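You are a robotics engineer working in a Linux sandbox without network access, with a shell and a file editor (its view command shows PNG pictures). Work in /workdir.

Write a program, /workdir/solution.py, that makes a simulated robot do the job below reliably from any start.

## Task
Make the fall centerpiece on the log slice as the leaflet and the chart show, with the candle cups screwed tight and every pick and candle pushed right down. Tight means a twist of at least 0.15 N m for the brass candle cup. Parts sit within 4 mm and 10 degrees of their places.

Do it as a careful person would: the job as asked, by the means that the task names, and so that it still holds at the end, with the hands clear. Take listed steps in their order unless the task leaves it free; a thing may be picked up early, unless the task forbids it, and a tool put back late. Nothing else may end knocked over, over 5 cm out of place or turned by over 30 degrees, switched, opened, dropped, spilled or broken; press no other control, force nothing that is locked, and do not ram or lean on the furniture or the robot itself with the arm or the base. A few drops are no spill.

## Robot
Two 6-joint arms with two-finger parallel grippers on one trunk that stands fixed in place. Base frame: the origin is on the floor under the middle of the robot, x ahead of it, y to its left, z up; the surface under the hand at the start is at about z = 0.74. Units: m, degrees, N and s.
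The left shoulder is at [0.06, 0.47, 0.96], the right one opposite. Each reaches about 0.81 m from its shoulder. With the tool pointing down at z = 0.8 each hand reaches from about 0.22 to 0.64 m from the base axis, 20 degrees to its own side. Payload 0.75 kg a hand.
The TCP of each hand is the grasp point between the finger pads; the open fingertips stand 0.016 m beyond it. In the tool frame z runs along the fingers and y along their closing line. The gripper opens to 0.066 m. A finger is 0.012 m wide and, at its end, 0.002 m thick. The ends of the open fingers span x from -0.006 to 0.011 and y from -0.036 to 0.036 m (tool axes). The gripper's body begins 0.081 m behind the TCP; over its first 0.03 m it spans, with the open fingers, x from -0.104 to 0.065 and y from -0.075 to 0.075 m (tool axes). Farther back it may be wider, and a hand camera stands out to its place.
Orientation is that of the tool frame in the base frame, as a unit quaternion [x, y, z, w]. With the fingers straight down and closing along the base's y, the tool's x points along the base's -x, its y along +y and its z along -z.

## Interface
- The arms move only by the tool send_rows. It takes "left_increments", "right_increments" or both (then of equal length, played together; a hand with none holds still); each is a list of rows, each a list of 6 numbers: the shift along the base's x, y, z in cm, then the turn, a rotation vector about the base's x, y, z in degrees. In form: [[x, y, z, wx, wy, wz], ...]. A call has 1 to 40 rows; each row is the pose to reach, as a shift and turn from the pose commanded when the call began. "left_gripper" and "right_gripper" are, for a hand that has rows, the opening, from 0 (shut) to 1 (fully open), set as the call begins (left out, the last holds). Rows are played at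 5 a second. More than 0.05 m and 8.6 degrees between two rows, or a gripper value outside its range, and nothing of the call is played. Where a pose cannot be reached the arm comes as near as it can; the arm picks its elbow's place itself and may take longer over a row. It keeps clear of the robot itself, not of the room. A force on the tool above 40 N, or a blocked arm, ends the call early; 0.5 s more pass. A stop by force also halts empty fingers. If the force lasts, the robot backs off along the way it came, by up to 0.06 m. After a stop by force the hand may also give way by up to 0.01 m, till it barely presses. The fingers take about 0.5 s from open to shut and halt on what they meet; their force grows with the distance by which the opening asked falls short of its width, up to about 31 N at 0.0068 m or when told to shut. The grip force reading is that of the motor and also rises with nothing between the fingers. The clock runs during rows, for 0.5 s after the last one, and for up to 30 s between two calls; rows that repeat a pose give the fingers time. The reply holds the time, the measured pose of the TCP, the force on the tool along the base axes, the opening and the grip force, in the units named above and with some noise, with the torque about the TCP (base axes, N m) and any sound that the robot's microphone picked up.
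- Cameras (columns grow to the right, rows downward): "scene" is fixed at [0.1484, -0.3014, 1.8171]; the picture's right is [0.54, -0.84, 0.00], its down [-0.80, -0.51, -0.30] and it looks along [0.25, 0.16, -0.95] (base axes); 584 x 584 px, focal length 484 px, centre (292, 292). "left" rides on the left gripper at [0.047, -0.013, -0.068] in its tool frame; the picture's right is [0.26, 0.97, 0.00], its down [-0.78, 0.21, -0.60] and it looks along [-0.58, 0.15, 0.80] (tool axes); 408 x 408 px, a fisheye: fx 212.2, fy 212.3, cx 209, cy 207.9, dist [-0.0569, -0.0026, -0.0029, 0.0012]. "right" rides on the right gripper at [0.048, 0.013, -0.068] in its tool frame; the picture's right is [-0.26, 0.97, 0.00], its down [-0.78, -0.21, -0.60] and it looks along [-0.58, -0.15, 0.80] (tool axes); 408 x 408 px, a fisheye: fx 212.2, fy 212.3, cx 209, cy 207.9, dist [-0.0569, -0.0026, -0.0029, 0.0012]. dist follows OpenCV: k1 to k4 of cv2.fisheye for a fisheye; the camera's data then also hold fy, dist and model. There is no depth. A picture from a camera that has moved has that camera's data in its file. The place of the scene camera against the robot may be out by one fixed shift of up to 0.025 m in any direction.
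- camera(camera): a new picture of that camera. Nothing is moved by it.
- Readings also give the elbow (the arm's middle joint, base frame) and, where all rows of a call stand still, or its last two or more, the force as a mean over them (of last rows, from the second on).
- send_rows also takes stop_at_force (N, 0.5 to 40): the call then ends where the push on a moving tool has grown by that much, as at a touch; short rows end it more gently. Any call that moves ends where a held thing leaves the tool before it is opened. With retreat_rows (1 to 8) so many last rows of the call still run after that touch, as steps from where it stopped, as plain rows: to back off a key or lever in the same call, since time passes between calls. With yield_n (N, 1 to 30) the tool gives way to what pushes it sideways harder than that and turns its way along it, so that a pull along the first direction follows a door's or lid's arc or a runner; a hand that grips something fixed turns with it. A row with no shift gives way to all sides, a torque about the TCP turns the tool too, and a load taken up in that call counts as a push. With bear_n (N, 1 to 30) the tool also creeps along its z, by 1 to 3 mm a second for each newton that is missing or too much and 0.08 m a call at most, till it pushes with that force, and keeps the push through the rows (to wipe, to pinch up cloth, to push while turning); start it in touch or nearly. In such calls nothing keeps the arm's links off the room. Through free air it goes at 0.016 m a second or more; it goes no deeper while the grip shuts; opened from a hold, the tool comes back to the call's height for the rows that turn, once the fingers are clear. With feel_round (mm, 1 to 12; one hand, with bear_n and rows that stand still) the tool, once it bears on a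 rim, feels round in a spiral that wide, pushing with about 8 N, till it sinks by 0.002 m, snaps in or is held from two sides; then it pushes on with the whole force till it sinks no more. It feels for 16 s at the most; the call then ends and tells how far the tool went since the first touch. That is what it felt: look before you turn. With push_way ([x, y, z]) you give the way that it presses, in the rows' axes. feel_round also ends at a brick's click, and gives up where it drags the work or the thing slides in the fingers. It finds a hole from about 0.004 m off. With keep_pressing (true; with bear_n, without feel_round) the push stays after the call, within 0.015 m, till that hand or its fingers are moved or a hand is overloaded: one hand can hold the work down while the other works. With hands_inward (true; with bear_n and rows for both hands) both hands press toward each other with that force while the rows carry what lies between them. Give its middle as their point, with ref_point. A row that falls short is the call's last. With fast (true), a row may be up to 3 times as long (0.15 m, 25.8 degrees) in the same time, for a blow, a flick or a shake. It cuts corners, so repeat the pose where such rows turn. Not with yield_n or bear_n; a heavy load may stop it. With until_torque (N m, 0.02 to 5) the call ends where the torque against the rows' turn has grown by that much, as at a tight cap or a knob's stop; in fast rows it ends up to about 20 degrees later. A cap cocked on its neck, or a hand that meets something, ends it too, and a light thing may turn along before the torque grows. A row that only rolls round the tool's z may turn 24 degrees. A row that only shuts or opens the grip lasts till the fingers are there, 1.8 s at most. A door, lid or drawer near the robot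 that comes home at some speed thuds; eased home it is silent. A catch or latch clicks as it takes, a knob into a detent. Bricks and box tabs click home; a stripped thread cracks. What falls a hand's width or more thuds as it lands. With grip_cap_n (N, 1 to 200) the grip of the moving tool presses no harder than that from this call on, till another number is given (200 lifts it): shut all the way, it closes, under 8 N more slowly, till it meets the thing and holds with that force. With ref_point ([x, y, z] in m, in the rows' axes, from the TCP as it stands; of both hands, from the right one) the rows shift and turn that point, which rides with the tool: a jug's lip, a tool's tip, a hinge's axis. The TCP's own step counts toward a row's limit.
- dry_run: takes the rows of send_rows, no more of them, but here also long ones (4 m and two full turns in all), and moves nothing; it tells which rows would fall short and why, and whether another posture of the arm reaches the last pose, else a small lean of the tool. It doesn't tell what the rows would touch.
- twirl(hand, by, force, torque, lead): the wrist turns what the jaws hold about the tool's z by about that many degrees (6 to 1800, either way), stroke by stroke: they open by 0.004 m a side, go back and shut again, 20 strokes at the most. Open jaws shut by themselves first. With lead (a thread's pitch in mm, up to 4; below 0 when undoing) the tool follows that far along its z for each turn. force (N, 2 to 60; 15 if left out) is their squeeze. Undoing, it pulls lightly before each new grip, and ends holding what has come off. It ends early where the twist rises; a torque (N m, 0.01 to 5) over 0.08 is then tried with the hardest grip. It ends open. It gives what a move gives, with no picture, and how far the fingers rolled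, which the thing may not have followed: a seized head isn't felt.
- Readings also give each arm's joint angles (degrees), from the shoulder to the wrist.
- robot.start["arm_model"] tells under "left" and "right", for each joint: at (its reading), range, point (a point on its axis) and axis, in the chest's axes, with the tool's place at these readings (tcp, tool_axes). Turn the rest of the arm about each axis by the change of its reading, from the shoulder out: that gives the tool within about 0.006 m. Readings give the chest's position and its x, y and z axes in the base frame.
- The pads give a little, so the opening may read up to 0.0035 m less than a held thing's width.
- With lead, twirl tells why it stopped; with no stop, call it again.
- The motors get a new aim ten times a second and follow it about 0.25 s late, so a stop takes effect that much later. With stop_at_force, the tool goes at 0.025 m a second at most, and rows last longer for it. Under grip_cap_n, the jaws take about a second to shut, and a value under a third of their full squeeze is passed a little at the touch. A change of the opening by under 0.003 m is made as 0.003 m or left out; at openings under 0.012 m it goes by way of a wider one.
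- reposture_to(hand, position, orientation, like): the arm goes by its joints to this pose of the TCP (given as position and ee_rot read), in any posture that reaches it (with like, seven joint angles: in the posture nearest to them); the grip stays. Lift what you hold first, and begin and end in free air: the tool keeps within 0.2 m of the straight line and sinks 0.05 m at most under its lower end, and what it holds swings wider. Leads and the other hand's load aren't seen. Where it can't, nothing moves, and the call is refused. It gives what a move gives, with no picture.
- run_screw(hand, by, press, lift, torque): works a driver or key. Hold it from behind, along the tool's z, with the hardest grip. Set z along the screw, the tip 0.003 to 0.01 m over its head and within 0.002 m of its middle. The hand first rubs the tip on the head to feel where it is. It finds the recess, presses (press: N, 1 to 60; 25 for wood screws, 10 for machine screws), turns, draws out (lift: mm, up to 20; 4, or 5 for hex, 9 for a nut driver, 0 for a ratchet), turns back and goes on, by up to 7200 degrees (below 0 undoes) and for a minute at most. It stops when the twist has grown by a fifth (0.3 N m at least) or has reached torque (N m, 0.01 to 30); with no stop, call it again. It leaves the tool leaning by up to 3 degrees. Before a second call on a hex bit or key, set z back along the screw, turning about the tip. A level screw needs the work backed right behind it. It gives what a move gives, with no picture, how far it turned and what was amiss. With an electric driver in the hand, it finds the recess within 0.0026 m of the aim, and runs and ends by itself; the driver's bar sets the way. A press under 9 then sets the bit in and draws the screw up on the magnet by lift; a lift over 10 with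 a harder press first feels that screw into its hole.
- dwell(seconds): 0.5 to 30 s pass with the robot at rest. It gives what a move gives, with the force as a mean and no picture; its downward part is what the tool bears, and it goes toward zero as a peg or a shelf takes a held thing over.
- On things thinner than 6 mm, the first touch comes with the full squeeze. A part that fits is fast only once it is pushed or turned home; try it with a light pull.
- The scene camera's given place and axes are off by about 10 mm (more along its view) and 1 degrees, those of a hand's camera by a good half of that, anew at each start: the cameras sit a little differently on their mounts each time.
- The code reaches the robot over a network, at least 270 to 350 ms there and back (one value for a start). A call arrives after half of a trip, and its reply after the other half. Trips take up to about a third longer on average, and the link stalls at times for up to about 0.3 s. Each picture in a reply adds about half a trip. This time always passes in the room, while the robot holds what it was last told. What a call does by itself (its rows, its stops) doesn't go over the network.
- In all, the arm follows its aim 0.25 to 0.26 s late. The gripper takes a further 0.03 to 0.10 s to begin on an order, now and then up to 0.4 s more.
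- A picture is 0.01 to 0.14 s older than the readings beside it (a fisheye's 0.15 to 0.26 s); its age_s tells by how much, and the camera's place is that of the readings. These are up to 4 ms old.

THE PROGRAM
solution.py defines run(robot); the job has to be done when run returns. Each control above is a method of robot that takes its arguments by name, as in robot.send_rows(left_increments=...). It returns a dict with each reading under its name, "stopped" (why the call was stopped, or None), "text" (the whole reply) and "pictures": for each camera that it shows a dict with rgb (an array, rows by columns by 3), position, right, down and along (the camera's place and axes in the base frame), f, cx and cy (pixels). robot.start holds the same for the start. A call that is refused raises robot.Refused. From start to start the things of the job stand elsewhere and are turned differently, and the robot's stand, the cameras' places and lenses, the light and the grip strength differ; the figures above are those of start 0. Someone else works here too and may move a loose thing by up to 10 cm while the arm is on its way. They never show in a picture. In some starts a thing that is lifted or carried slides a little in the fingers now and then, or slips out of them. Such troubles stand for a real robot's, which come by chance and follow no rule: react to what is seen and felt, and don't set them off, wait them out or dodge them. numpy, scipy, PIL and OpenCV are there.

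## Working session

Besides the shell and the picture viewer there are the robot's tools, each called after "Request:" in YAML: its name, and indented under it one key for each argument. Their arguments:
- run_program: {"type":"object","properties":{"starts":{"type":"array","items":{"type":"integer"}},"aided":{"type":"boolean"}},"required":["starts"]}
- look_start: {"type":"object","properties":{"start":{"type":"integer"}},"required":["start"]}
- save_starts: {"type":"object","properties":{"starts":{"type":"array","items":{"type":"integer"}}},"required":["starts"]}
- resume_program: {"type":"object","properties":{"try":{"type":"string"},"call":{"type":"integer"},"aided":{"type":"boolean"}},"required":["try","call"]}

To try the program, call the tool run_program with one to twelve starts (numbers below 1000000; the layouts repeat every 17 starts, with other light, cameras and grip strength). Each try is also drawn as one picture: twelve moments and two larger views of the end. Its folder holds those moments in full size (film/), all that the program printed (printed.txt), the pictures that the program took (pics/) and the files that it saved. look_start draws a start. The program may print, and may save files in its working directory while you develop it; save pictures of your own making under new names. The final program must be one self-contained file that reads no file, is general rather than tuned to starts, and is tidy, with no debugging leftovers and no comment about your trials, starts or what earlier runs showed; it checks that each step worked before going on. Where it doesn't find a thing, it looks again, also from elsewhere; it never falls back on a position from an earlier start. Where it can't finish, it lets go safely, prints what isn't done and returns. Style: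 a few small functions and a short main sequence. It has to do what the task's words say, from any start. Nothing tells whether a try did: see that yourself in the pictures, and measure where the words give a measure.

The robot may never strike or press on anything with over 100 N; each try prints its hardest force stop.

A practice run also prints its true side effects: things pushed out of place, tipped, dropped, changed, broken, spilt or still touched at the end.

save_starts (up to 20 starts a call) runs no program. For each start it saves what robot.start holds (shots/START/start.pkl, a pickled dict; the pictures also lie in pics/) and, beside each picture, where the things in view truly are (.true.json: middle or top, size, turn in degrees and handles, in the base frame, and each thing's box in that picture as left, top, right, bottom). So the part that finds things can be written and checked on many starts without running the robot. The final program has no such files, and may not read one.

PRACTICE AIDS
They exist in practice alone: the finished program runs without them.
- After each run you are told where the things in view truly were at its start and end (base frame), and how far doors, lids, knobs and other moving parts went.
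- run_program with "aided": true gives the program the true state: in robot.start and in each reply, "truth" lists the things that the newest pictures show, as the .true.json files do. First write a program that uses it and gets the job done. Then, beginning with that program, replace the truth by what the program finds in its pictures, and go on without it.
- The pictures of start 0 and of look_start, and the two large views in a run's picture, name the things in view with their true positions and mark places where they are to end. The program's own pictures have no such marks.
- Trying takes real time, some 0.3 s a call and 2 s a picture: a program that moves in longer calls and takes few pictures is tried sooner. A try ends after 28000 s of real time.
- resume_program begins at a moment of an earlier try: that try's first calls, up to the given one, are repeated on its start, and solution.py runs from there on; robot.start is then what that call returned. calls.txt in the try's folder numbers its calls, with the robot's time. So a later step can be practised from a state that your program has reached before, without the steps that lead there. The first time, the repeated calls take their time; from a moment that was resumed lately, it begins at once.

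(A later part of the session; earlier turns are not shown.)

```bash
cd /workdir && cat src/b_arm.py src/d_parts.py src/f_survey.py
```

```text
# ------------------------------------------------------- arms and cameras

class View:
    """A picture from a hand's camera, and where the camera truly was."""

    def __init__(self, arm, picture):
        self.arm, self.q, self.rgb = arm, arm.q, picture["rgb"]
        self.hands = [(arm.other.tool, arm.other.width)]
        self.focal = np.array([picture["f"], picture["fy"]])
        self.centre = np.array([picture["cx"], picture["cy"]])
        self.dist = np.array(picture["dist"])
        u, _, v = np.linalg.svd(np.array([picture["right"], picture["down"], picture["along"]]).T)
        self.told = inverse(forward(arm.hand, arm.q)) @ pose(picture["position"], u @ v)
        self.tool, self.T = self.poses(arm.model)
        self.hands.append((self.tool, arm.width))

    def poses(self, model):
        """Where the tool and the camera were by this model of the arm's errors."""
        mount = pose6(MOUNTS[self.arm.hand])
        tool = forward(self.arm.hand, self.q + joint_error(self.q, model)) @ self.told @ inverse(mount)
        return tool, tool @ pose6(model[6:12]) @ mount

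    def stretch(self, t):
        k, t2 = self.dist, t * t
        return 1 + t2 * (k[0] + t2 * (k[1] + t2 * (k[2] + t2 * k[3])))

    def project(self, points, T=None):
        p = apply(inverse(self.T if T is None else T), points)
        r = np.hypot(p[..., 0], p[..., 1]) + 1e-12
        t = np.minimum(np.arctan2(r, p[..., 2]), 1.5)
        return p[..., :2] * (t * self.stretch(t) / r)[..., None] * self.focal + self.centre

    def rays(self, pixels):
        x = (np.asarray(pixels, float) - self.centre) / self.focal
        t = bent = norm(x) + 1e-12
        for _ in range(10):
            t = np.minimum(bent / self.stretch(t), 1.5)
        return np.concatenate([x * (np.sin(t) / bent)[..., None], np.cos(t)[..., None]], -1) @ self.T[:3, :3].T

    def on_level(self, pixels, z):
        d = self.rays(pixels)
        return self.T[:3, 3] + d * ((z - self.T[2, 3]) / np.minimum(d[..., 2], -1e-3))[..., None]


class Arm:
    """One arm, moved by its true pose: `model` holds the errors of its joints and of its camera's mount."""

    USUAL = np.r_[np.zeros(12), np.radians([0, 0.35, 0.1, 0.6, 0.65, 0])]
    SPREAD = np.r_[np.radians([2, 1.5, 1, 3, 3, 3]), [0.01] * 3, np.radians([0.5] * 3),
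                   np.radians([0.001, 0.15, 0.2, 0.15, 0.15, 0.001])]

    def __init__(self, robot, hand):
        self.robot, self.hand = robot, hand
        self.model = self.USUAL
        self.other = None
        self.white = table_grey(robot.start["pictures"][hand]["rgb"].reshape(-1, 3))
        self.read(robot.start)
        self.aim = self.at_rest

    def read(self, reply):
        self.reply = reply
        self.q = np.radians(np.delete(reply[self.hand + "_joint angles"], 2))
        self.q[[0, 3, 5]] *= -SIDE[self.hand]
        told = pose(reply[self.hand + "_position"], Rotation.from_quat(reply[self.hand + "_ee_rot"]).as_matrix())
        finer = backward(self.hand, told)
        if finer is not None and np.abs(finer - self.q).max() < 0.02:
            self.q = finer
        self.width = reply[self.hand + "_gripper_width"]
        self.force = np.array(reply[self.hand + "_force"])

    @property
    def joints(self):
        return self.q + joint_error(self.q, self.model)

    @property
    def tool(self):
        return forward(self.hand, self.joints)

    @property
    def at_rest(self):
        """The joints' aims that keep the arm where it is."""
        return self.q + sag(self.hand, self.q)

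    @property
    def camera_mount(self):
        return pose6(self.model[6:12]) @ pose6(MOUNTS[self.hand])

    def play(self, aims, opening=None, **options):
        """Aims the joints at these angles, one set a row. False if the arm was stopped or fell short."""
        if opening is not None:
            options[self.hand + "_gripper"] = float(np.clip(opening / 0.066, 0, 1))
        for first in range(0, len(aims), 40):
            start = forward(self.hand, self.aim)
            rows = [np.r_[100 * (T[:3, 3] - start[:3, 3]), np.degrees(turn_vector(T[:3, :3] @ start[:3, :3].T))].tolist()
                    for T in (forward(self.hand, q) for q in aims[first:first + 40])]
            try:
                reply = self.robot.send_rows(**{self.hand + "_increments": rows}, **options)
            except self.robot.Refused as refusal:
                raise Trouble("a move was refused (%s)" % refusal)
            self.read(reply)
            self.other.read(reply)
            self.aim = aims[first:first + 40][-1]
            if "out of reach" in reply["text"]: note("OUT OF REACH", extra(reply))
            if reply["stopped"]:  # a stop takes back the aims of both arms
                self.other.aim = self.other.at_rest
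            if reply["stopped"] or "out of reach" in reply["text"]:
                self.aim = self.at_rest
                return False
        return True

    def look(self):
        return View(self, self.robot.camera(camera=self.hand)["pictures"][self.hand])

    def follow(self, path, rest=1, push=0.0, **options):
        """Takes the joints from the first of these true angles through the rest, each aimed ahead by its
        friction, with a downward push of so many newtons. False if the arm was stopped."""
        path = np.array([q - joint_error(q, self.model) for q in path])
        slack, aims = np.clip(self.aim - self.at_rest, -JOINT_PLAY - 0.008, JOINT_PLAY + 0.008), [self.aim]
        for q, step, left in zip(path[1:], np.diff(path, axis=0), path[-1] - path):
            way = np.sign(np.where(np.abs(step) > 0.002, step, left * (np.abs(left) > 0.6 * JOINT_PLAY)))
            slack = np.where((way != 0) & (slack * way < JOINT_PLAY), JOINT_PLAY * way, slack)
            aim = q + sag(self.hand, q, push) + slack
            change = inverse(forward(self.hand, aims[-1])) @ forward(self.hand, aim)
            count = int(max(norm(change[:3, 3]) / 0.035, norm(turn_vector(change[:3, :3])) / 0.125)) + 1
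            aims += list(np.linspace(aims[-1], aim, count + 1)[1:])
        return self.play(aims[1:] + aims[-1:] * rest, **options)

    def swing(self, q, **options):
        """Moves by the joints, in free air."""
        if q is None:
            raise Trouble("a place is out of reach")
        start = self.joints
        poses = [forward(self.hand, start + s * (q - start)) for s in np.linspace(0, 1, 11)]
        need = max(max(norm(b[:3, 3] - a[:3, 3]) / 0.024, norm(turn_vector(b[:3, :3] @ a[:3, :3].T)) / 0.085)
                   for a, b in zip(poses, poses[1:]))
        self.aim = np.clip(self.aim, self.at_rest - JOINT_PLAY - 0.012, self.at_rest + JOINT_PLAY + 0.012)
        return self.follow([start + s * (q - start) for s in eased(int(10 * need) + 2)], **options)

    def line(self, T, step=0.012, **options):
        """Moves the tool along a straight line, as far as it reaches. False if it didn't get to the end."""
        start = self.tool
        shift, twist = T[:3, 3] - start[:3, 3], turn_vector(T[:3, :3] @ start[:3, :3].T)
        count = int(max(norm(shift) / step, norm(twist) / 0.08)) + 1
        path = [backward(self.hand, pose(start[:3, 3] + s * shift, turn(s * twist) @ start[:3, :3])) for s in eased(count)]
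        reached = [self.joints] + list(takewhile(lambda q: q is not None, path[1:]))
        return self.follow(reached, **options) and len(reached) == len(path)

    def nudge(self, change, rest=2):
        """Changes the joints' aims by a little."""
        return self.play([self.aim + change / 2] + [self.aim + change] * rest)

    def steer(self, point, goal, down=0.0, push=0.0):
        """Joint change that brings a point of the tool over the goal, chiefly by the wrist, which has little
        friction, takes it `down` by so much and adds so many newtons of push."""
        place = apply(self.tool, point)
        J = jacobian(self.hand, self.joints, place)
        freedom = np.array([0.15, 0.02, 0.02, 1, 1, 0.01])
        aside = freedom * (J[:2].T @ np.linalg.solve(J[:2] * freedom @ J[:2].T, 0.6 * (goal - place)[:2]))
        sink = J.T @ np.linalg.solve(J @ J.T + np.diag([1e-6] * 3 + [1e-2] * 3), [0, 0, -down, 0, 0, 0])
        return aside + sink - J[2] * push / STIFFNESS

    def lower(self, point, goal, force=5.0):
        """Lets a point of the tool straight down to the goal; stops where it meets something. Gives its height."""
        for _ in range(40):
            height = apply(self.tool, point)[2]
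            off = norm((apply(self.tool, point) - goal)[:2])
            if self.force[2] > force or height < goal[2] + 0.0005:
                break
            self.nudge(self.steer(point, goal, min(height - goal[2] + 0.0005, 0.0008 if off > 0.0012 else 0.0025)))
        return apply(self.tool, point)[2]

    def grip(self, opening, force=200):
        """Opens or shuts the fingers; gives the opening that they come to."""
        self.play([self.aim] * 3, opening=opening, grip_cap_n=force)
        return self.width


def eased(count):
    s = np.linspace(0, 1, count + 1)
    return 0.5 * s + 0.25 * (1 - np.cos(np.pi * s))
# ------------------------------------------------------------------- parts
# A part's frame lies about where it is gripped; its z points to the end that goes into the hole.

def solid(*rings):
    """Points on a solid of revolution, from (z, radius) in mm."""
    a = np.radians(np.arange(0, 360, 22.5))
    return np.vstack([np.c_[r * np.cos(a), r * np.sin(a), z + 0 * a] for z, r in rings]) / 1000


def block(x, y, z):
    """The corners of a box, from its spans in mm."""
    return np.stack(np.meshgrid(x, y, z), -1).reshape(-1, 3) / 1000


class Kind:
    """A sort of part: its head's colour and shape, how far its tip lies, its foot's colour and shape."""

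    def __init__(self, name, count, colour, head, tip, squeeze, foot=None, foot_colour="green"):
        self.name, self.count, self.colour, self.head, self.squeeze = name, count, colour, head, squeeze
        self.tip = np.array([0, 0, tip / 1000])
        self.radius = norm(head[:, :2]).max()
        self.is_pick = foot is None
        self.foot = solid((tip - 22, 2), (tip, 2)) if foot is None else foot
        self.foot_colour = foot_colour
        self.body = np.vstack([self.head, self.foot])
        self.grip_above = {"sign": 0.014}.get(name, 0.003 * self.is_pick)
        self.push = {"candle": 16, "candle cup": 4}.get(name, 9)


ROSE_HEAD = solid((-13, 12), (-4, 23), (4, 22), (11, 8))
PUMPKIN = Kind("pumpkin", 4, "orange", solid((-15, 11), (-9, 19), (0, 21), (9, 19), (15, 11)), 40, 25)
RED_ROSE = Kind("red rose", 2, "red", ROSE_HEAD, 42, 14)
WHITE_ROSE = Kind("white rose", 2, "white", ROSE_HEAD, 42, 14)
HYDRANGEA = Kind("hydrangea", 2, "green", solid((-20, 7), (-12, 18), (0, 22), (12, 18), (19, 7)), 47, 14)
CONE = Kind("pine cone", 2, "brown", solid((-27, 5), (-12, 17), (5, 21), (18, 11)), 49, 25)
SIGN = Kind("sign", 1, "slate", block((-29, 29), (-3, 3), (-17.5, 17.5)), 43.5, 30,
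            block((-8, 8), (-1.3, 1.3), (17.5, 43.5)), "wood")
CUP = Kind("candle cup", 3, "gold", solid((-10, 14.5), (23, 13.5)), 23, 30, solid((13, 13.5), (23, 13.5)), "brass")
CANDLE = Kind("candle", 3, "gold", solid((-40, 1), (-15, 9.5), (50, 9.5)), 79, 25, solid((20, 9.7), (79, 9.7)), "brass")
CANDLE_END = solid((50, 12), (79, 12))  # hidden where it stands in a hole
LETTERS = block((-20, 20), (-3, 3), (-6, 19))  # where the sign is chalked
KINDS = (CUP, SIGN, PUMPKIN, RED_ROSE, WHITE_ROSE, HYDRANGEA, CONE, CANDLE)  # in the leaflet's order


class Part:
    """A part at its pose T; or in an arm's hand, at the pose `hold` in the tool's frame."""

    def __init__(self, kind, T, likeness):
        self.kind, self.T, self.likeness = kind, T, likeness
        self.seat = self.arm = self.hold = None

    @property
    def centre(self):
        return self.T[:3, 3]

    @property
    def axis(self):
        return self.T[:3, 2]

    @property
    def tilt(self):
        return angle(self.axis, -UP)

    @property
    def fallen_cup(self):
        return self.kind is CUP and self.tilt > 50


def distance_to(shape, T, points):
    """How far points lie outside a solid, taken as a drum (or a slab) with rounded edges."""
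    p = np.abs(apply(inverse(T), points) - [0, 0, (shape[:, 2].max() + shape[:, 2].min()) / 2])
    (length, radius), height = shape[:, :2].max(0), np.ptp(shape[:, 2]) / 2
    edge = 0.7 * min(radius, height) * (len(shape) > 32)
    a = np.hypot(np.maximum(p[..., 0] - length + radius, 0), p[..., 1]) - radius + edge
    b = p[..., 2] - height + edge
    return np.hypot(np.maximum(a, 0), np.maximum(b, 0)) + np.minimum(np.maximum(a, b), 0) - edge


def pointed(T, axis):
    """The pose, turned so that its z lies along the axis."""
    return pose(T[:3, 3], align(T[:3, 2], axis + 1e-6) @ T[:3, :3])


def directions(count):
    """Unit vectors spread evenly over the sphere."""
    z, a = np.linspace(-1, 1, count), 2.39996 * np.arange(count)
    return np.c_[np.sqrt(1 - z * z) * np.cos(a), np.sqrt(1 - z * z) * np.sin(a), z]
# ------------------------------------------------------------------ survey

def sweep(arm, log):
    """Pictures of the table on this arm's side of the log, from a grid of places above it."""
    views, side = [], SIDE[arm.hand]
    for row, y in enumerate((0.10, 0.23, 0.36, 0.49)):
        for x in (-0.18, -0.07, 0.04, 0.15)[::(-1) ** row]:
            target = np.r_[log[:2, 3] + [x, y * side], TABLE_Z]
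            outward = target - shoulder(arm.hand)
            lean = np.clip(90 * (norm(outward[:2]) - 0.38), -12, 25)
            q = within_reach(arm, camera_pose(arm, target, heading_of(outward), lean, 0, 0.33, (-0.15, 0, 1)), 1.0)
            if q is not None:
                arm.swing(q, rest=3, opening=0.066)
                views.append(arm.look())
    arm.white = table_grey(np.vstack([view.rgb[clear_pixels(view) > 0][::23] for view in views]))
    return views


def pile_up(views, layers, corner, shape, step):
    """Sums, at a lattice of points, the images that `layers` makes of each view."""
    axes = [c + s * np.arange(n) for c, n, s in zip(corner, shape, step)]
    total = np.zeros(shape + layers(views[0]).shape[2:], np.float32)
    for view in views:
        i, j = (np.flatnonzero(np.abs(axes[k] - view.T[k, 3]) < 0.33) for k in (0, 1))
        if len(i) and len(j):
            points = np.stack(np.meshgrid(axes[0][i], axes[1][j], axes[2], indexing="ij"), -1)
            total[i[0]:i[-1] + 1, j[0]:j[-1] + 1] += sample(layers(view), view, points)
    return total


def spot_parts(views, log, kind):
    """The parts of a kind that these views show, the likeliest first."""
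    def layers(view):
        values, clear = tones(view)
        return np.dstack([share(values, kind.colour) * clear, clear])

    corner, step = np.r_[0.14, log[1, 3] - 0.68, 0.746], np.array([0.005, 0.005, 0.012])
    total = pile_up(views, layers, corner, (int((log[0, 3] + 0.1) / 0.005), 272, 10), step)
    coloured, size = total[..., 0] / (total[..., 1] + 0.7), 1.8 if kind.is_pick else 1.0
    blob = ndimage.gaussian_filter(coloured, (size, size, 0.5)) - ndimage.gaussian_filter(coloured, (5, 5, 0.5))
    peaks = np.argwhere((blob == ndimage.maximum_filter(blob, (7, 7, 19))) & (blob > 0.2))
    peaks = sorted(peaks, key=lambda p: -blob[tuple(p)])[:kind.count + 5]
    found = [part for part in (locate(kind, views, corner + step * p) for p in peaks) if part]
    for part in found:
        x, _, z = part.centre
        on_the_chart = z > LOG_Z + 0.008 and x > log[0, 3] + 0.17 + 0.58 * (z - TABLE_Z)
        too_high = z > LOG_Z + 0.01 + kind.tip[2] * np.cos(np.radians(min(part.tilt, 50)))
        too_low = min(z, apply(part.T, kind.tip)[2] + 0.022) < TABLE_Z
        part.likeness -= 0.45 * (on_the_chart or too_high or too_low or x < 0.17)
    parts = []
    for part in sorted(found, key=lambda part: -part.likeness):
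        if part.likeness > 0.5 and all(norm(part.centre - p.centre) > 0.025 for p in parts):
            parts.append(part)
    return parts


def relief(views, log):
    """Heights of whatever stands on the table, from where the views' patterns agree:
    (corner, step, heights, the racks' cells)."""
    def layers(view):
        light = np.log(view.rgb.mean(2, dtype=np.float32) + 10)
        clear = cv2.erode(tones(view)[1], disc(4))
        pattern = np.tanh((blur(light, 1.8) - blur(light, 4.5)) / 0.03) * clear
        return np.dstack([pattern, pattern ** 2, clear])

    corner, step = np.r_[0.14, log[1, 3] - 0.75, TABLE_Z], 0.005
    total, squares, count = np.moveaxis(pile_up(views, layers, corner, (120, 300, 22), [step] * 3), -1, 0)
    pairs = np.maximum(count - 1, 0)
    agreement = (ndimage.gaussian_filter(total ** 2 - squares, 1.3)
                 / (ndimage.gaussian_filter((squares + 0.15 * count) * pairs, 1.3) + 3))
    heights = ndimage.median_filter(agreement.argmax(2) * (agreement.max(2) > 0.3), 3)
    return corner, step, TABLE_Z + step * heights, racks(views, log, corner, step, heights.shape)


def racks(views, log, corner, step, shape):
    """Which cells of the table are covered by a wooden rack."""
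    def layers(view):
        values, clear = tones(view)
        return np.dstack([share(values, "wood") * clear, clear])

    wood, count = np.moveaxis(pile_up(views, layers, np.r_[corner[:2], RACK_Z], shape + (1,), [step] * 3)[:, :, 0], -1, 0)
    wooden = np.uint8(wood > 0.7 * (count + 0.3))
    cv2.circle(wooden, np.rint((log[1::-1, 3] - corner[1::-1]) / step).astype(int), round(1.06 * LOG_RADIUS / step), 0, -1)
    covered = np.zeros_like(wooden)
    for outline in cv2.findContours(wooden, cv2.RETR_EXTERNAL, cv2.CHAIN_APPROX_SIMPLE)[0]:
        if cv2.contourArea(outline) * step ** 2 > 0.012:
            cv2.fillConvexPoly(covered, np.rint(cv2.boxPoints(cv2.minAreaRect(outline))).astype(np.int32), 1)
    return covered > 0
```

```bash
cd /workdir && cat src/g_plan.py src/i_regrip.py
```

```text
# ---------------------------------------------------- the table, and planning

LEANS = (-35, -25, -15, -7, 0, 7, 14, 21, 27, 32, 37, 42, 50, 60)
SLANTS = (0, -10, 10, -20, 20)  # sideways, for picks
SLIDES = {CUP: (0, -0.004, 0.0065, 0.016), CANDLE: (0, 0.018, 0.036)}  # along one that lies, maybe against something
GIVE = (2, 4)  # degrees that a part may lean as it goes in
REGRIP, HALT, HOPELESS = 12, 12, 60  # costs, on a scale where a millimetre too near to something counts 1


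class Seat:
    """Where a part belongs: its mouth in the log's frame, and how deep the part's tip goes in."""

    def __init__(self, kind, mouth, depth):
        self.kind, self.mouth, self.depth = kind, np.array(mouth), depth


class Scene:
    """What is known of the table: the log, the parts, their seats, and whatever else is in the way."""

    def __init__(self, log):
        self.log, self.parts, self.bad_grasps, self.surveys = log, [], [], 0
        chart = 2 * (WHITE_ROSE, PUMPKIN, CONE, RED_ROSE, PUMPKIN, HYDRANGEA)
        seats = [Seat(kind, hole, 0.02) for kind, hole in zip((SIGN,) + chart, HOLES)]
        seats += [Seat(CUP, stud + 0.008 * UP, 0.0045) for stud in STUDS]
        seats += [Seat(CANDLE, stud + 0.033 * UP, 0.0205) for stud in STUDS]
        self.seats = sorted(seats, key=lambda seat: (KINDS.index(seat.kind), -round(seat.mouth[0], 3), seat.mouth[1]))

    def update(self, parts, relief):
        self.parts = parts
        log = self.log
        self.back = max([log[0, 3] + 0.18] + [part.centre[0] + 0.05 for part in parts])
        self.corner, self.step, heights, racks = relief
        cells = self.corner[:2] + self.step * np.moveaxis(np.indices(heights.shape), 0, -1)
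        heights = np.where(norm(cells - log[:2, 3]) < 0.185, TABLE_Z, ndimage.grey_erosion(heights, 3))
        for part in parts:
            heights[norm(cells - part.centre[:2]) < (0.055 if part.centre[2] > RACK_Z else 0.04)] = TABLE_Z
        heights[racks] = np.maximum(heights[racks], RACK_Z)
        free = TABLE_Z + self.step * np.arange(40) > (heights - 1.0 * (heights < TABLE_Z + 0.008))[..., None]
        self.room = np.float32(self.step * (ndimage.distance_transform_edt(free) - ndimage.distance_transform_edt(~free)))

    def seated(self, seat, spin=90):
        """The pose of a part in its seat."""
        return self.log @ pose(seat.mouth + (seat.kind.tip[2] - seat.depth) * UP, hand_turn(spin))

    def move_log(self, log):
        for part in self.parts:
            if part.seat:
                part.T = log @ inverse(self.log) @ part.T
        self.log = log

    def clearance(self, points, skip=None):
        """How far each set of points (the last axis but one) stays from everything."""
        x, z = points[..., 0], points[..., 2]
        cell = np.clip(np.rint((points - self.corner) / self.step).astype(int), 0, np.array(self.room.shape) - 1)
        gaps = [z - TABLE_Z + 0.005, self.room[cell[..., 0], cell[..., 1], cell[..., 2]] + 0.002,
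                np.maximum(z - LOG_Z + 0.005, norm(points[..., :2] - self.log[:2, 3]) - LOG_RADIUS),
                np.maximum(self.back + 0.47 * (z - TABLE_Z) - x, z - 1.0)]
        gap = np.min(gaps, 0)
        for part in self.parts:
            near = norm(points - part.centre) < 0.1
            if part is not skip and near.any():
                for shape in (part.kind.head, part.kind.foot):
                    gap[near] = np.minimum(gap[near], distance_to(shape, part.T, points[near]))
        return gap.min(-1)


def finger_points(opening, levels=(14, 8, 0, -10, -20, -32, -45, -62), across=3):
    """Points on the fingers, in the tool's frame; the opening and the levels along z are in mm."""
    z, half_width, thickness = (-45, -20, 0, 8, 14), (27, 18, 10, 9, 7), (28, 20, 10, 4, 2)
    return np.vstack([block(np.linspace(-1, 1, across) * np.interp(level, z, half_width),
                            side * (opening / 2 + np.linspace(0, np.interp(level, z, thickness), across - 1)), level)
                      for level in levels for side in (-1, 1)])


@lru_cache(maxsize=None)
def hand_points(*openings):
    """Points on the hand, in the tool's frame, with the fingers at these openings in mm."""
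    rail = block((-22, 0, 22), np.linspace(-78, 78, 10), (-100, -78))
    cameras = block((30, 48, 65), np.linspace(-32, 32, 5), (-100, -85, -70))
    mount = block(np.linspace(-115, -40, 5), (-30, -10, 10, 30), (-140, -98))
    bracket = block(-38, (-30, -10, 10, 30), -83)
    wrist = solid(*[(z, 40) for z in (-125, -160, -200)])[::2]
    return np.vstack([finger_points(opening) for opening in openings] + [rail, cameras, mount, bracket, wrist])


def opening_for(kind, hold, spare=0):
    """The opening, in mm, that a part held so takes up, and some to spare."""
    return min(round(1000 * np.ptp(apply(hold, kind.head)[:, 1])) + spare, 66)


def gap_to_trunk(arm, q, opening):
    """How much nearer the robot would let this hand come to its own platform and to the shoulder's foot."""
    q = q - joint_error(q, arm.model)
    x, y, z = apply(forward(arm.hand, q + sag(arm.hand, q)), hand_points(opening)).T
    beyond = np.c_[np.r_[x - 0.166, np.hypot(x - 0.06, abs(y) - 0.47) - 0.088], np.r_[z - 0.824, z - 0.9]]
    return (norm(np.maximum(beyond, 0)) + np.minimum(beyond.max(1), 0)).min() - 0.013


def awkwardness(arm, T, rise, opening=66):
    """The cost of a posture from which the hand has to rise; infinite beyond reach."""
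    q = reach(arm.hand, T)
    if q is None or reach(arm.hand, shifted(T, rise * UP)) is None:
        return np.inf
    lean = angle(T[:3, 2], -UP)
    strain = np.maximum(0, [50, 32, -100, -160] - np.degrees([q[2], q[4], -abs(q[3]), -abs(q[5])])) @ [0.25, 0.3, 0.1, 0.3]
    if T[0, 3] < 0.34:
        strain += crowding(gap_to_trunk(arm, q, opening))
    return strain + 0.1 * lean + 0.01 * max(0, lean - 25) ** 2


def crowding(gap):
    """The cost of coming this near to something."""
    return np.maximum(0, 9 - 1000 * gap) + 4 * np.maximum(0, 2 - 1000 * gap)


def pose_costs(scene, arm, part, poses, holds, spare, rise):
    """The cost of each pose for a hand that holds the part so, or opens round it."""
    openings = [(opening_for(part.kind, hold, spare), opening_for(part.kind, hold)) for hold in holds]
    costs = np.array([awkwardness(arm, T, rise, wide) for T, (wide, _) in zip(poses, openings)])
    fit = np.flatnonzero(np.isfinite(costs))
    if len(fit):
        points = [apply(poses[i], hand_points(*openings[i])) for i in fit]
        costs[fit] += crowding(scene.clearance(np.array(points), part))
    return costs


def gap_round(kind, hold, opening, way=UP):
    """How near the hand comes to a part as it slides over it along `way`, a direction in the tool's axes."""
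    points = np.vstack([hand_points(opening) - back * way for back in (0, 0.01)])
    return min(distance_to(shape, hold, points).min() for shape in (kind.head, kind.foot))


def way_out(T):
    """The way by which the fingers slide off what is between them: upward, in their own plane."""
    return unit(UP - T[2, 1] * T[:3, 1])


def slants(kind):
    return [turn([np.radians(slant), 0, 0]) for slant in (SLANTS if kind.is_pick else [0])]


def grasps(scene, arm, part):
    """Ways to grip a part where it is, the best first: (cost, the tool's pose)."""
    kind = part.kind
    first = heading_of(part.T[:3, 0] if part.tilt < 8 else part.axis)
    point = part.centre + [0.004 * (part.centre[0] < 0.21), 0, kind.grip_above]
    heights = apply(part.T, kind.body)[:, 2]
    point[2] = min(max(point[2], heights.min() + 0.02), heights.max() + 0.0095)
    slides = SLIDES.get(kind, (0,)) if part.tilt > 50 else (0,)
    poses = [pose(point + slide * part.axis * [1, 1, 0], hand_turn(first + heading, lean) @ slant) for slide in slides
             for heading in range(0, 360, 90 if kind is SIGN else 15) for lean in LEANS
             for slant in slants(kind)[:5 if part.tilt < 8 else 1]]
    holds = [inverse(T) @ part.T for T in poses]
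    costs = pose_costs(scene, arm, part, poses, holds, 18, 0.04)
    for i in np.flatnonzero(costs < HOPELESS):
        T, hold = poses[i], holds[i]
        askew = min(hold[1, 2] ** 2, 1.02 - hold[1, 2] ** 2 if part.fallen_cup else 1)
        costs[i] += (20 if kind.is_pick else 600) * askew + 6 * (opening_for(kind, hold) > 55) + 250 * norm(T[:3, 3] - point)
        costs[i] += crowding(gap_round(kind, hold, opening_for(kind, hold, 18), -way_out(T) @ T[:3, :3]) + 0.004)
        costs[i] += 10 * sum(norm(bad[:3, 3] - part.centre) < 0.02 and angle(T[:3, 0], bad[:3, 0]) < 25
                             for bad in scene.bad_grasps)
    return [(costs[i], poses[i]) for i in np.argsort(costs) if costs[i] < HOPELESS]


def placing(scene, arm, part, hold, seat, give=()):
    """The best way to seat a part that is held so, if need be with one of the leans `give`: (cost, the tool's pose)."""
    tip = part.kind.tip
    leans = np.vstack([np.zeros(3)] + [degrees * directions(12) for degrees in give])
    upright = [scene.seated(seat, spin) for spin in ([90] if part.kind is SIGN else range(0, 360, 10))]
    poses = [T @ pose(tip, turn(np.radians(lean))) @ pose(-tip) @ inverse(hold) for lean in leans for T in upright]
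    costs = pose_costs(scene, arm, part, poses, [hold] * len(poses), 8, seat.depth + 0.02)
    costs += np.repeat(norm(leans), len(upright))
    return costs.min() + 20 * hold[1, 2] ** 2, poses[costs.argmin()]


def upright_holds(kind):
    return [inverse(pose([0, 0, -kind.grip_above], rot_z(spin) @ rot_y(-np.radians(lean)) @ slant))
            for lean in LEANS for slant in slants(kind) for spin in ((0, np.pi) if kind is SIGN else (0,))]


def best_hold(scene, arm, part, seat):
    """The hold from which a part is best seated: (cost, hold)."""
    return min(((placing(scene, arm, part, hold, seat)[0], hold) for hold in upright_holds(part.kind)),
               key=lambda option: option[0])


def plan_move(scene, arm, part, seat):
    """The best grasp for taking a part to a seat with one arm, regripped on the way if need be: (cost, pose)."""
    options = grasps(scene, arm, part)
    if not options:
        return np.inf, None
    least = best_hold(scene, arm, part, seat)[0]
    detour = REGRIP + HOPELESS * (part.kind in (CUP, CANDLE) and part.tilt < 50)
    best, known = (options[0][0] + least + detour, options[0][1]), {}
    for cost, T in options:
        if cost + least >= best[0]:
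            break
        hold = inverse(T) @ part.T
        key = tuple(np.rint(20 * hold[:3, 1:3] if part.kind is SIGN else 20 * hold[:3, 2]).ravel())
        if key not in known:
            known[key] = placing(scene, arm, part, hold, seat)[0]
        if cost + known[key] < best[0]:
            best = (cost + known[key], T)
    return best


def halts(scene, seat):
    """Free places on the log where one hand can leave a part for the other."""
    if seat.kind is CUP:
        return [Seat(CUP, point, 0.0) for point in ring(0.09, [-90, -45, 0, 45, 90])]
    alike = [s for s in scene.seats if s.kind is seat.kind or s.kind.is_pick and seat.kind.is_pick]
    return [Seat(seat.kind, s.mouth, s.depth) for s in alike if s is not seat
            and all(norm(part.centre - scene.seated(s)[:3, 3]) > 0.03 for part in scene.parts if part.kind is not CUP)]


def plan(scene, arms, part, seat):
    """Which arm takes a part next, by what grasp and where to: to its seat, or to a halt on the way."""
    options = [plan_move(scene, arm, part, seat) + (arm, seat) for arm in arms]
    near, far = sorted(arms, key=lambda arm: norm(part.centre - shoulder(arm.hand)))
    if min(option[0] for option in options) > HALT:
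        def remoteness(halt):
            return max(norm(scene.seated(halt)[:3, 3] - shoulder(arm.hand)) for arm in arms)

        for halt in sorted(halts(scene, seat), key=remoteness)[:3]:
            cost, grasp = plan_move(scene, near, part, halt)
            now, part.T = part.T, scene.seated(halt)
            onward = min(plan_move(scene, arm, part, seat)[0] for arm in (far, near))
            part.T = now
            options.append((cost + HALT + onward, grasp, near, halt))
    cost, grasp, arm, goal = min(options, key=lambda option: option[0])
    if cost > 2 * HOPELESS:
        raise Trouble("no way to take the %s to its place" % part.kind.name)
    note("plan", part.kind.name, arm.hand, "halt" * (goal is not seat), np.round([o[0] for o in options], 1))
    return arm, grasp, goal
# ------------------------------------------- turning a part, from hand to hand

def stem_holds(kind):
    """Holds on the end of a part's stem, from below and aslant."""
    turns = [rot_z(np.radians(spin)) @ rot_y(np.radians(180 - slant))
             for spin in range(0, 360, 180 if kind is SIGN else 20) for slant in (-80, -65, -50, -35, 35, 50, 65, 80)]
    return [inverse(pose(kind.tip - [0, 0, 0.007 + kind.foot[:, 1].max() / 2] - 0.009 * R[:, 2], R)) for R in turns]


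def gap_between(hold, openings, other_hold, other_opening):
    """How near two hands come to each other on one part, while the first goes through these openings."""
    relative = hold @ inverse(other_hold)
    fingers = [np.vstack([finger_points(width, range(14, -30, -4), 5) for width in widths])
               for widths in (openings, [other_opening])]
    body, other_body = hand_points(max(openings)), hand_points(other_opening)
    return min(cdist(fingers[0], apply(relative, fingers[1])).min(),
               cdist(body[body[:, 2] < -0.04], apply(relative, other_body)).min() - 0.02)


def meetings(kind, giver, hold, openings, wanted, taker_opening):
    """Ways to pass a part to the other hand in one of the wanted holds, the best first:
    (cost, the giver's pose, the taker's hold)."""
    options, over = [], np.array([0, -SIDE[giver.hand], 0])
    for other in wanted:
        a, b = hold[2, :3], other[2, :3]
        if not (85 if kind is SIGN else 100) < angle(a, b) < 155:
            continue
        R = np.c_[over, -UP, np.cross(over, -UP)] @ np.array([unit(a - b), unit(a + b), unit(np.cross(a, b))])
        for yaw in (0, 0.3, -0.3):
            T = pose(STATION - 0.05 * UP, rot_z(yaw) @ R)
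            if all(reach(arm.hand, backed(T @ inverse(h), by)) is not None
                   for arm, h in ((giver, hold), (giver.other, other)) for by in (0, 0.09)):
                cost = crowding(gap_between(hold, openings, other, taker_opening)) + 0.05 * abs(angle(a, b) - 115)
                cost += crowding(gap_round(kind, other, taker_opening) + 0.004)
                cost += 3 * (1 - (hold[1, :3] @ other[1, :3]) ** 2)  # a soft part is best squeezed one way by both
                options.append((cost, T @ inverse(hold), other))
                break
    return sorted(options, key=lambda option: option[0])


def hand_over(part, place, wanted, opening):
    """The other hand takes the part in the wanted hold, and the first lets go and draws back.
    False if its fingers did not come upon it; the first then keeps the part."""
    giver, taker, squeeze = part.arm, part.arm.other, part.kind.squeeze
    taker.line(backed(taker.tool, 0.05))
    giver.swing(backward(giver.hand, place), rest=3)
    grasp = giver.tool @ part.hold @ inverse(wanted)
    arrived = taker.swing(backward(taker.hand, backed(grasp, 0.09)), opening=opening / 1000, grip_cap_n=200) and \
        taker.line(backed(grasp, 0.025), step=0.008) and taker.line(grasp, step=0.003, rest=2) and taker.line(grasp, rest=2)
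    st(taker, "  taker off %s" % (1000 * (inverse(grasp) @ taker.tool)[:3, 3]).round(1))
    if not arrived or not 0.0007 < taker.grip(0, squeeze) < opening / 1000 - 0.01:
        st(taker, "  taker missed")
        taker.grip(opening / 1000)
        taker.line(backed(taker.tool, 0.08))
        return False
    st(taker, "  taker shut")
    giver.grip(0, 4)  # a soft part takes its new shape while both hands still have it
    taker.grip(0, squeeze)
    st(taker, "  settled giver %.4f" % giver.width)
    hold = inverse(taker.tool) @ giver.tool @ part.hold
    giver.grip(min(giver.width + 0.018, 0.066))
    part.arm, part.hold = taker, hold
    away = backed(giver.tool, 0.08)
    if not giver.line(away, step=0.006, stop_at_force=12):  # an opened finger has caught on the other hand's
        giver.line(backed(giver.tool, -0.004))
        giver.grip(giver.width - 0.012)
        giver.line(away, step=0.006, stop_at_force=25)
    if taker.width < 0.0007:
        part.arm = None
        raise Trouble("the %s fell between the hands" % part.kind.name)
    return True


def regrip(part, hold):
    """Changes the hold on a part: the other hand has it by the stem meanwhile."""
    arm, kind = part.arm, part.kind
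    narrow = round(2000 * kind.foot[:, 1].max()) + 14
    before, after = np.minimum(1000 * arm.width + np.array([0, 12, 28]), 66), opening_for(kind, hold, 18)
    wanted = [hold @ pose([0, 0, 0], rot_z(spin)) for spin in np.radians([0] if kind is SIGN else range(0, 360, 20))]
    options = [(first[0] + second[0], first, second)
               for first in meetings(kind, arm, part.hold, before, stem_holds(kind), narrow)[:8]
               for second in meetings(kind, arm.other, first[2], [narrow], wanted, after)[:1]]
    if not options:
        raise Trouble("the %s can't be turned in the hands" % kind.name)
    _, first, second = min(options, key=lambda option: option[0])
    note("  regrip", first[0], second[0])
    if hand_over(part, *first[1:], narrow) and not hand_over(part, *second[1:], after):
        raise Trouble("the %s could not be passed from hand to hand" % kind.name)
```

```bash
cd /workdir && cat src/h_handle.py; cat /tmp/v1.py; cat /tmp/ld.py; cat /tmp/ly.py; head -c 300 /tmp/fa
```

```text
# ------------------------------------------------- taking and holding parts

def sight_holes(scene, view, point):
    """Corrects the log's pose by the open holes in a picture, chiefly by those near a point. False if it shows none."""
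    spots = apply(inverse(scene.log), view.on_level(dark_spots(view), LOG_Z))
    filled = [part.seat.mouth for part in scene.parts if part.seat]
    pairs = [(hole, spot) for hole in HOLES for spot in spots
             if norm(spot - hole) < 0.03 and all(norm(mouth - hole) > 0.01 for mouth in filled)]
    holes, spots = np.reshape(pairs, (-1, 2, 3)).transpose(1, 0, 2)
    gaps = cdist(spots - holes, spots - holes)
    votes = (gaps < 0.005).sum(1) - norm(spots - holes) / 0.014
    if votes.max(initial=0) <= 0:
        return False
    holes, spots = (points[gaps[votes.argmax()] < 0.01] for points in (holes, spots))
    trust = 1 / (0.0003 + 0.01 * norm(holes - point))[:, None]
    x = least_squares(lambda x: np.r_[(trust * (holes @ rot_z(x[2]).T + np.r_[x[:2], 0] - spots)).ravel(), x * [100, 100, 30]],
                      np.zeros(3), loss="soft_l1").x
    note("  holes", cdist(holes, HOLES).argmin(1), (1000 * x).round(1))
    scene.move_log(scene.log @ pose(np.r_[x[:2], 0], rot_z(x[2])))
    return True


def travel(scene, arm, T, load=(), **options):
    """Goes up, over and down to a pose, or as near as it can; `load`: points of what the hand holds."""
    cloud = np.vstack([hand_points(round(1000 * arm.width)), np.reshape(load, (-1, 3))])
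    top = height = max(apply(part.T, part.kind.head)[:, 2].max() for part in scene.parts) + 0.02

    def raised(T, height):
        q = within_reach(arm, T, T[2, 3] + height - apply(T, cloud)[:, 2].min())
        if q is None:
            raise Trouble("the way is out of reach")
        return q

    for _ in range(4):
        start, end = raised(arm.tool, height), raised(T, height)
        dip = top - min(apply(forward(arm.hand, q), cloud)[:, 2].min() for q in np.linspace(start, end, 12))
        if dip < 0.005:
            break
        height += dip
    moved = np.abs(start - arm.joints).max() < 0.01 or arm.line(forward(arm.hand, start), step=0.02)
    if not (moved and arm.swing(end, **options) and arm.line(forward(arm.hand, raised(T, 0)), step=0.015, rest=3)):
        raise Trouble("the arm was stopped on its way")


def displacement(part, view):
    """How far a picture shows a part to be from where it is thought, level; None if it isn't there."""
    kind = part.kind
    hidden = CANDLE_END if kind is CANDLE else None
    T, likeness = fit_solids([Patch(view, part.centre, 0.07 if kind is CANDLE else 0.045)],
                             [(kind.colour, kind.head, hidden)], part.T)
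    sight = unit(T[:3, 3] - view.T[:3, 3])
    ways = [unit(np.cross(sight, part.axis))] if kind is CANDLE else across(sight)
    change = sum(way * (way @ (T[:3, 3] - part.centre)) for way in ways)
    note("  there: likeness %.2f change" % likeness, (1000 * change).round(1))
    return change * [1, 1, 0] if likeness > 0.4 and norm(change) < 0.008 else None


def is_there(scene, arm, part):
    """Whether a part that was just let go is seen in its place, from where the hand is or else from farther off.
    A pick is always looked at from above, too: if its stem shows beside its head, it lies on the log."""
    views, kind = [arm.look()], part.kind
    if kind.is_pick or displacement(part, views[0]) is None:
        poses = [camera_pose(arm, part.centre, heading, lean, 0, 0.22 if kind.is_pick else 0.27, (-0.1, 0, 1))
                 for heading in (0, 35, -35, 180, 145, -145) for lean in ((0, 15, 30) if kind.is_pick else (35,))]
        travel(scene, arm, min(poses, key=lambda T: awkwardness(arm, T, 0)))
        views.append(arm.look())
    if kind.is_pick:
        ways, patches = directions(1500), [Patch(view, part.centre, 0.052, count=72) for view in views]
        if stem_direction(patches, kind, part.centre, ways[abs(ways[:, 2]) < 0.8]) is not None:
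            return False
    return any(displacement(part, view) is not None for view in views)


def reach_for(scene, arm, part, grasp):
    """Brings the open fingers down round a part, after a last look at it; gives its pose in the tool's frame."""
    hold, out = inverse(grasp) @ part.T, way_out(grasp)
    scene.bad_grasps.append(grasp)  # till it has proved good
    park(arm.other)
    travel(scene, arm, shifted(grasp, 0.075 * out), opening=opening_for(part.kind, hold, 18) / 1000, grip_cap_n=200)
    view = arm.look()
    if part.seat:
        sight_holes(scene, view, part.seat.mouth)
    change = displacement(part, view)
    if change is None:
        raise Trouble("the %s is not where it was" % part.kind.name)
    part.T = shifted(part.T, change)
    grasp = part.T @ inverse(hold)
    arm.line(shifted(grasp, 0.04 * out))
    arm.line(shifted(grasp, 0.008 * out), step=0.006, stop_at_force=12)
    if arm.lower(np.zeros(3), grasp[:3, 3], force=8) > grasp[2, 3] + 0.004:
        st(arm, "  met")
        raise Trouble("the fingers met something beside the %s" % part.kind.name)
    scene.bad_grasps.pop()
    return inverse(arm.tool) @ part.T


def take(scene, arm, part, grasp):
    """Grips a part and lifts it out; one that lies loose is gripped lightly, so that it keeps its shape."""
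    hold = reach_for(scene, arm, part, grasp)
    st(arm, "  at part")
    arm.grip(0, part.kind.squeeze * (0.5 if part.tilt > 50 else 1))
    st(arm, "  gripped")
    part.arm, part.hold, part.seat = arm, shifted(hold, [0, -hold[1, 3], 0]), None
    free = arm.line(shifted(arm.tool, 0.04 * UP), step=0.005, stop_at_force=25)
    st(arm, "  lifted")
    note("  pre", (1e3 * hold[:3, 3]).round(1), hold[:3, 2].round(3))
    if not free or not holding(arm, part.kind):
        scene.bad_grasps.append(grasp)
        part.arm = None
        raise Trouble("the %s did not come up with the hand" % part.kind.name)


def holding(arm, kind):
    return arm.width > (0.002 if kind is SIGN else 0.008)


def check_held(part):
    if not holding(part.arm, part.kind):
        part.arm = None
        raise Trouble("the %s is not in the fingers" % part.kind.name)


def watching_pose(watcher, point, load):
    """The nearest pose from which a hand can watch the other roll round this point of its load without being touched."""
    shown = np.vstack([hand_points(round(1000 * watcher.other.width)), load])
    swept = np.vstack([apply(at_station(watcher.other, roll, point), shown) for roll in range(-140, 141, 20)])
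    poses = [at_station(watcher, None, [0.02, 0, back]) for back in np.arange(0.075, 0.16, 0.01)]
    return next((T for T in poses if cdist(apply(T, hand_points(66)), swept).min() > 0.022), poses[-1])


def measure(scene, part):
    """Shows a held part to the other hand's camera from all round, to learn just how it is held."""
    arm, watcher, kind = part.arm, part.arm.other, part.kind
    foot, load = apply(part.hold, kind.tip - [0, 0, 0.01]), apply(part.hold, kind.body)
    places = [at_station(arm, roll * np.sign(arm.joints[5]), foot) for roll in (140, 70, 0, -70, -140)]
    park(watcher)
    travel(scene, arm, backed(places[0], 0.08), load)
    check_held(part)
    watcher.swing(backward(watcher.hand, watching_pose(watcher, foot, load)), rest=3, opening=0.066)
    background, sights = watcher.look(), []
    for T in places:
        arm.swing(backward(arm.hand, T), rest=3)
        check_held(part)
        sights.append((watcher.look(), arm.tool))
    part.hold = fit_hold(background, sights, kind, part.hold)


def fit_hold(background, sights, kind, hold):
    """The pose in the hand that these (view, tool's pose) show; the one assumed so far if they don't show it well."""
    def patches(point, half):
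        pairs = [[Patch(view, point, half, tool, 72) for view in (shown, background)] for shown, tool in sights]
        for patch, empty in pairs:
            patch.leave_out(empty, [kind.foot_colour, kind.colour] if kind is SIGN else [kind.foot_colour])
        return [patch for patch, _ in pairs]

    starts, turns = [hold], (5, 5, 0)
    pieces = {CUP: [("brass", kind.body, None)],
              SIGN: [("wood", kind.foot, kind.head), ("slate", kind.head, kind.foot)],
              CANDLE: [("brass", kind.foot, solid((0, 13), (25, 13)))]}.get(kind)
    if kind.is_pick:
        wide, ways = patches(hold[:3, 3], 0.052), directions(3000)
        stems = [stem_direction(wide, kind, hold[:3, 3], ways[angle(ways, hold[:3, 2]) < limit]) for limit in (45, 180)]
        starts, turns = [pointed(hold, way) for way in stems if way is not None] + [hold], (15, 15, 0)
        pieces = [("green", kind.foot, np.vstack([1.1 * kind.head, solid((1000 * kind.tip[2] - 19, 9))]))]
    for start in starts:
        near = patches(apply(start, kind.tip - [0, 0, 0.01]), 0.055 if kind is CANDLE else 0.038)
        fitted, likeness = fit_solids(near, pieces, start, turns, (0.003, 0.0015, 0.0008), shift=0.005, slack=0.003)
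        note("  hold: likeness %.2f centre" % likeness, (1000 * fitted[:3, 3]).round(1), "tip", (1000 * apply(fitted, kind.tip)).round(1), "axis", fitted[:3, 2].round(3))
        if likeness > 0.3:
            return fitted
    return hold


def let_go(part):
    arm, part.arm = part.arm, None
    arm.grip(opening_for(part.kind, part.hold, 8) / 1000)
    arm.line(shifted(arm.tool, 0.04 * way_out(arm.tool)), step=0.006)


def take_fallen(scene, arms, cup):
    """Takes up a cup that lies or stands on its head, aslant if it can, so that it can be set down more upright."""
    options = [(cost + np.interp(angle(T[:3, 2], cup.axis), (42, 52, 132, 142), (0, 30, 30, 60)), arm, T)
               for arm in arms for cost, T in grasps(scene, arm, cup)]
    if not options:
        raise Trouble("a fallen candle cup is out of reach")
    _, arm, grasp = min(options, key=lambda option: option[0])
    note("fallen", arm.hand, _, cup.tilt, grasp[:3, 2] @ cup.axis)
    take(scene, arm, cup, grasp)


def set_down(scene, part):
    """Leaves a held part on a free spot of the table. A pick is laid as flat as can be, anything else stood on its
    foot if the hold allows. If not, a cup or candle is laid so that the next grip can stand it up."""
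    if part.kind is CANDLE:
        measure(scene, part)
    arm, axis, body = part.arm, part.hold[:3, 2], apply(part.hold, part.kind.body)
    laid = part.kind in (CUP, CANDLE) and 52 < angle(axis, UP) < 142
    down = unit(UP - axis[2] * axis) if laid else axis if angle(axis, UP) <= 52 else UP
    if part.kind.is_pick:
        down = turn(unit(np.cross(axis + [1e-3, 0, 0], UP)) * np.radians(np.clip(65 - angle(axis, UP), 0, 45))) @ UP
    height = TABLE_Z + max((body @ down).max(), 0.02)
    spots = scene.log[:3, 3] * [1, 1, 0] + block(np.arange(-90, 90, 25), SIDE[arm.hand] * np.arange(200, 540, 25), 0)
    room = scene.clearance(spots[:, None] + solid((790, 0), (790, 35), (790, 60)), part)
    poses = [pose(spot + height * UP, hand_turn(heading) @ align(down, UP + 1e-6))
             for spot in spots for heading in range(0, 360, 45)]
    following = [pose(T[:3, 3], hand_turn(heading_of(T[:3, :3] @ axis), 42)) for T in poses]
    costs = sum(pose_costs(scene, arm, part, option, [part.hold] * len(poses), 8, 0.06)
                for option in (poses, following)[:1 + laid])
    T = poses[np.argmin(costs - 1000 * np.repeat(room, 8))]
    note("set down", laid, np.min(costs), costs[np.argmin(costs - 1000 * np.repeat(room, 8))], T[:3, 3], T[:3, 2])
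    park(arm.other)
    travel(scene, arm, shifted(T, 0.025 * UP), body)
    arm.lower(np.zeros(3), T[:3, 3] - 0.01 * UP, force=4)
    st(arm, "  down")
    let_go(part)
exec(open('/tmp/ld.py').read())
kit.NOTE[0]=open('/dev/null','w')
ims=[]
for n,p in ((1122,(0.594,-0.746,0.755)),(1238,(0.348,-0.635,0.752)),(1555,(0.348,-0.635,0.752))):
    views=load_views('runs/056_start421/views%04d.pkl'%n); p=np.array(p); vs=good_views(views,p,6)
    ims+=[crop(v,p,0.05,150) for v in vs]+[np.zeros((150,150,3),np.uint8)]*(6-len(vs))
    q=locate(RED_ROSE,views,p); print(n,len(vs),q.centre,q.tilt,q.likeness,apply(q.T,RED_ROSE.tip))
sheet(ims,6)
import sys,glob,types; sys.path.insert(0,'/workdir/dev')
from kit import *
import kit
def offline(run,n):
    d=pickle.load(open('runs/%s/snap%04d.pkl'%(run,n),'rb')); K={k.name:k for k in KINDS}
    sc=Scene(d['log']); sc.bad_grasps=d['bad']; sc.corner,sc.step,room,sc.back=d['room']; sc.room=room.astype(np.float32)
    for nm,T,l,s in d['parts']:
        p=Part(K[nm],T,l); p.seat=None if s is None else sc.seats[s] if isinstance(s,int) else Seat(K[nm],*s); sc.parts.append(p)
    arms=[]
    for h,(m,w,aim) in zip(('right','left'),d['arms']):
        a=Arm.__new__(Arm); a.hand,a.model,a.white,a.aim=h,m,w,aim; arms.append(a)
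    arms[0].other,arms[1].other=arms[1],arms[0]
    return sc,arms
exec(open('/tmp/ld.py').read())
kit.NOTE[0]=open('/dev/null','w')
for f in sys.argv[2:]:
    run=f.split('/')[1]; n=int(f[-8:-4]); sc,arms=offline(run,n); views=load_views(f)
    for k in (SIGN,CANDLE):
        if k.name in sys.argv[1]:
            ps=spot_parts(views,sc.log,k)
            print(run[-8:],k.name,'; '.join('%s l%.2f t%d ax%s y%s'%((p.centre*1000).round().astype(int),p.likeness,p.tilt,p.axis.round(2),p.T[:3,1].round(1)) if p.tilt>20 else 'S%.2f'%p.likeness for p in ps),flush=True)
runs/040_start122/views0160.pkl runs/040_start131/views0163.pkl runs/040_start134/views0161.pkl runs/041_start122/views0390.pkl runs/041_start122/views1536.pkl runs/041_start126/views0700.pkl runs/041_start126/views1096.pkl runs/041_start127/views0651.pkl runs/041_start128/views0288.pkl runs/041_sta
```

```bash
cd /workdir && time python3 /tmp/v1.py; cat dev/hd.py; grep -n "def crop" -A12 dev/kit.py
```

```text
1122 6 [ 0.5921 -0.7432  0.7491] 145.027220875217 0.8231484722939266 [ 0.6095 -0.7599  0.7835]
1238 6 [ 0.3494 -0.6321  0.7431] 0.00011459665254114654 0.31032358546883615 [ 0.3494 -0.6321  0.7011]
1555 6 [ 0.3494 -0.6321  0.7424] 0.00011459665254114654 0.2986422191297469 [ 0.3494 -0.6321  0.7004]
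import sys; sys.path.insert(0,'/workdir/dev')
from ed import sub
A,B,C,D,V,F,G,H,I,J,K=['/workdir/src/'+n for n in 'a_geometry.py b_arm.py c_log.py d_parts.py e_vision.py f_survey.py g_plan.py h_handle.py i_regrip.py j_insert.py k_main.py'.split()]
def between(p,a,b,new):
    s=open(p).read(); i=s.index(a); j=len(s) if b is None else s.index(b,i); open(p,'w').write(s[:i]+new+s[j:])
49:def crop(v,p,half=0.04,n=300,up=UP):
50-    d=unit(p-v.T[:3,3]); a=np.cross(d,up)
51-    if norm(a)<0.2: a=np.cross(d,[1,0,0])
52-    a=unit(a); b=np.cross(d,a); s=np.linspace(-half,half,n)
53-    P=p+s[None,:,None]*a+s[:,None,None]*b
54-    px=v.project(P).astype(np.float32)
55-    return cv2.remap(v.rgb,px[...,0],px[...,1],cv2.INTER_CUBIC)[...,::-1].copy()
56-def sheet(ims,cols,path='/tmp/m.png'):
57-    ims=list(ims)+[np.zeros_like(ims[0])]*(-len(ims)%cols)
58-    cv2.imwrite(path,np.vstack([np.hstack(ims[i:i+cols]) for i in range(0,len(ims),cols)]))
59-KK=np.array([73,285,244,40,70,8.])
60-def cmdq(arm,q,n=3,**o):
61-    A,B=forward(arm.hand,arm.aim),forward(arm.hand,q); row=np.r_[100*(B[:3,3]-A[:3,3]),np.degrees(turn_vector(B[:3,:3]@A[:3,:3].T))]
real	0m2.292s
user	0m2.081s
sys	0m0.246s
```

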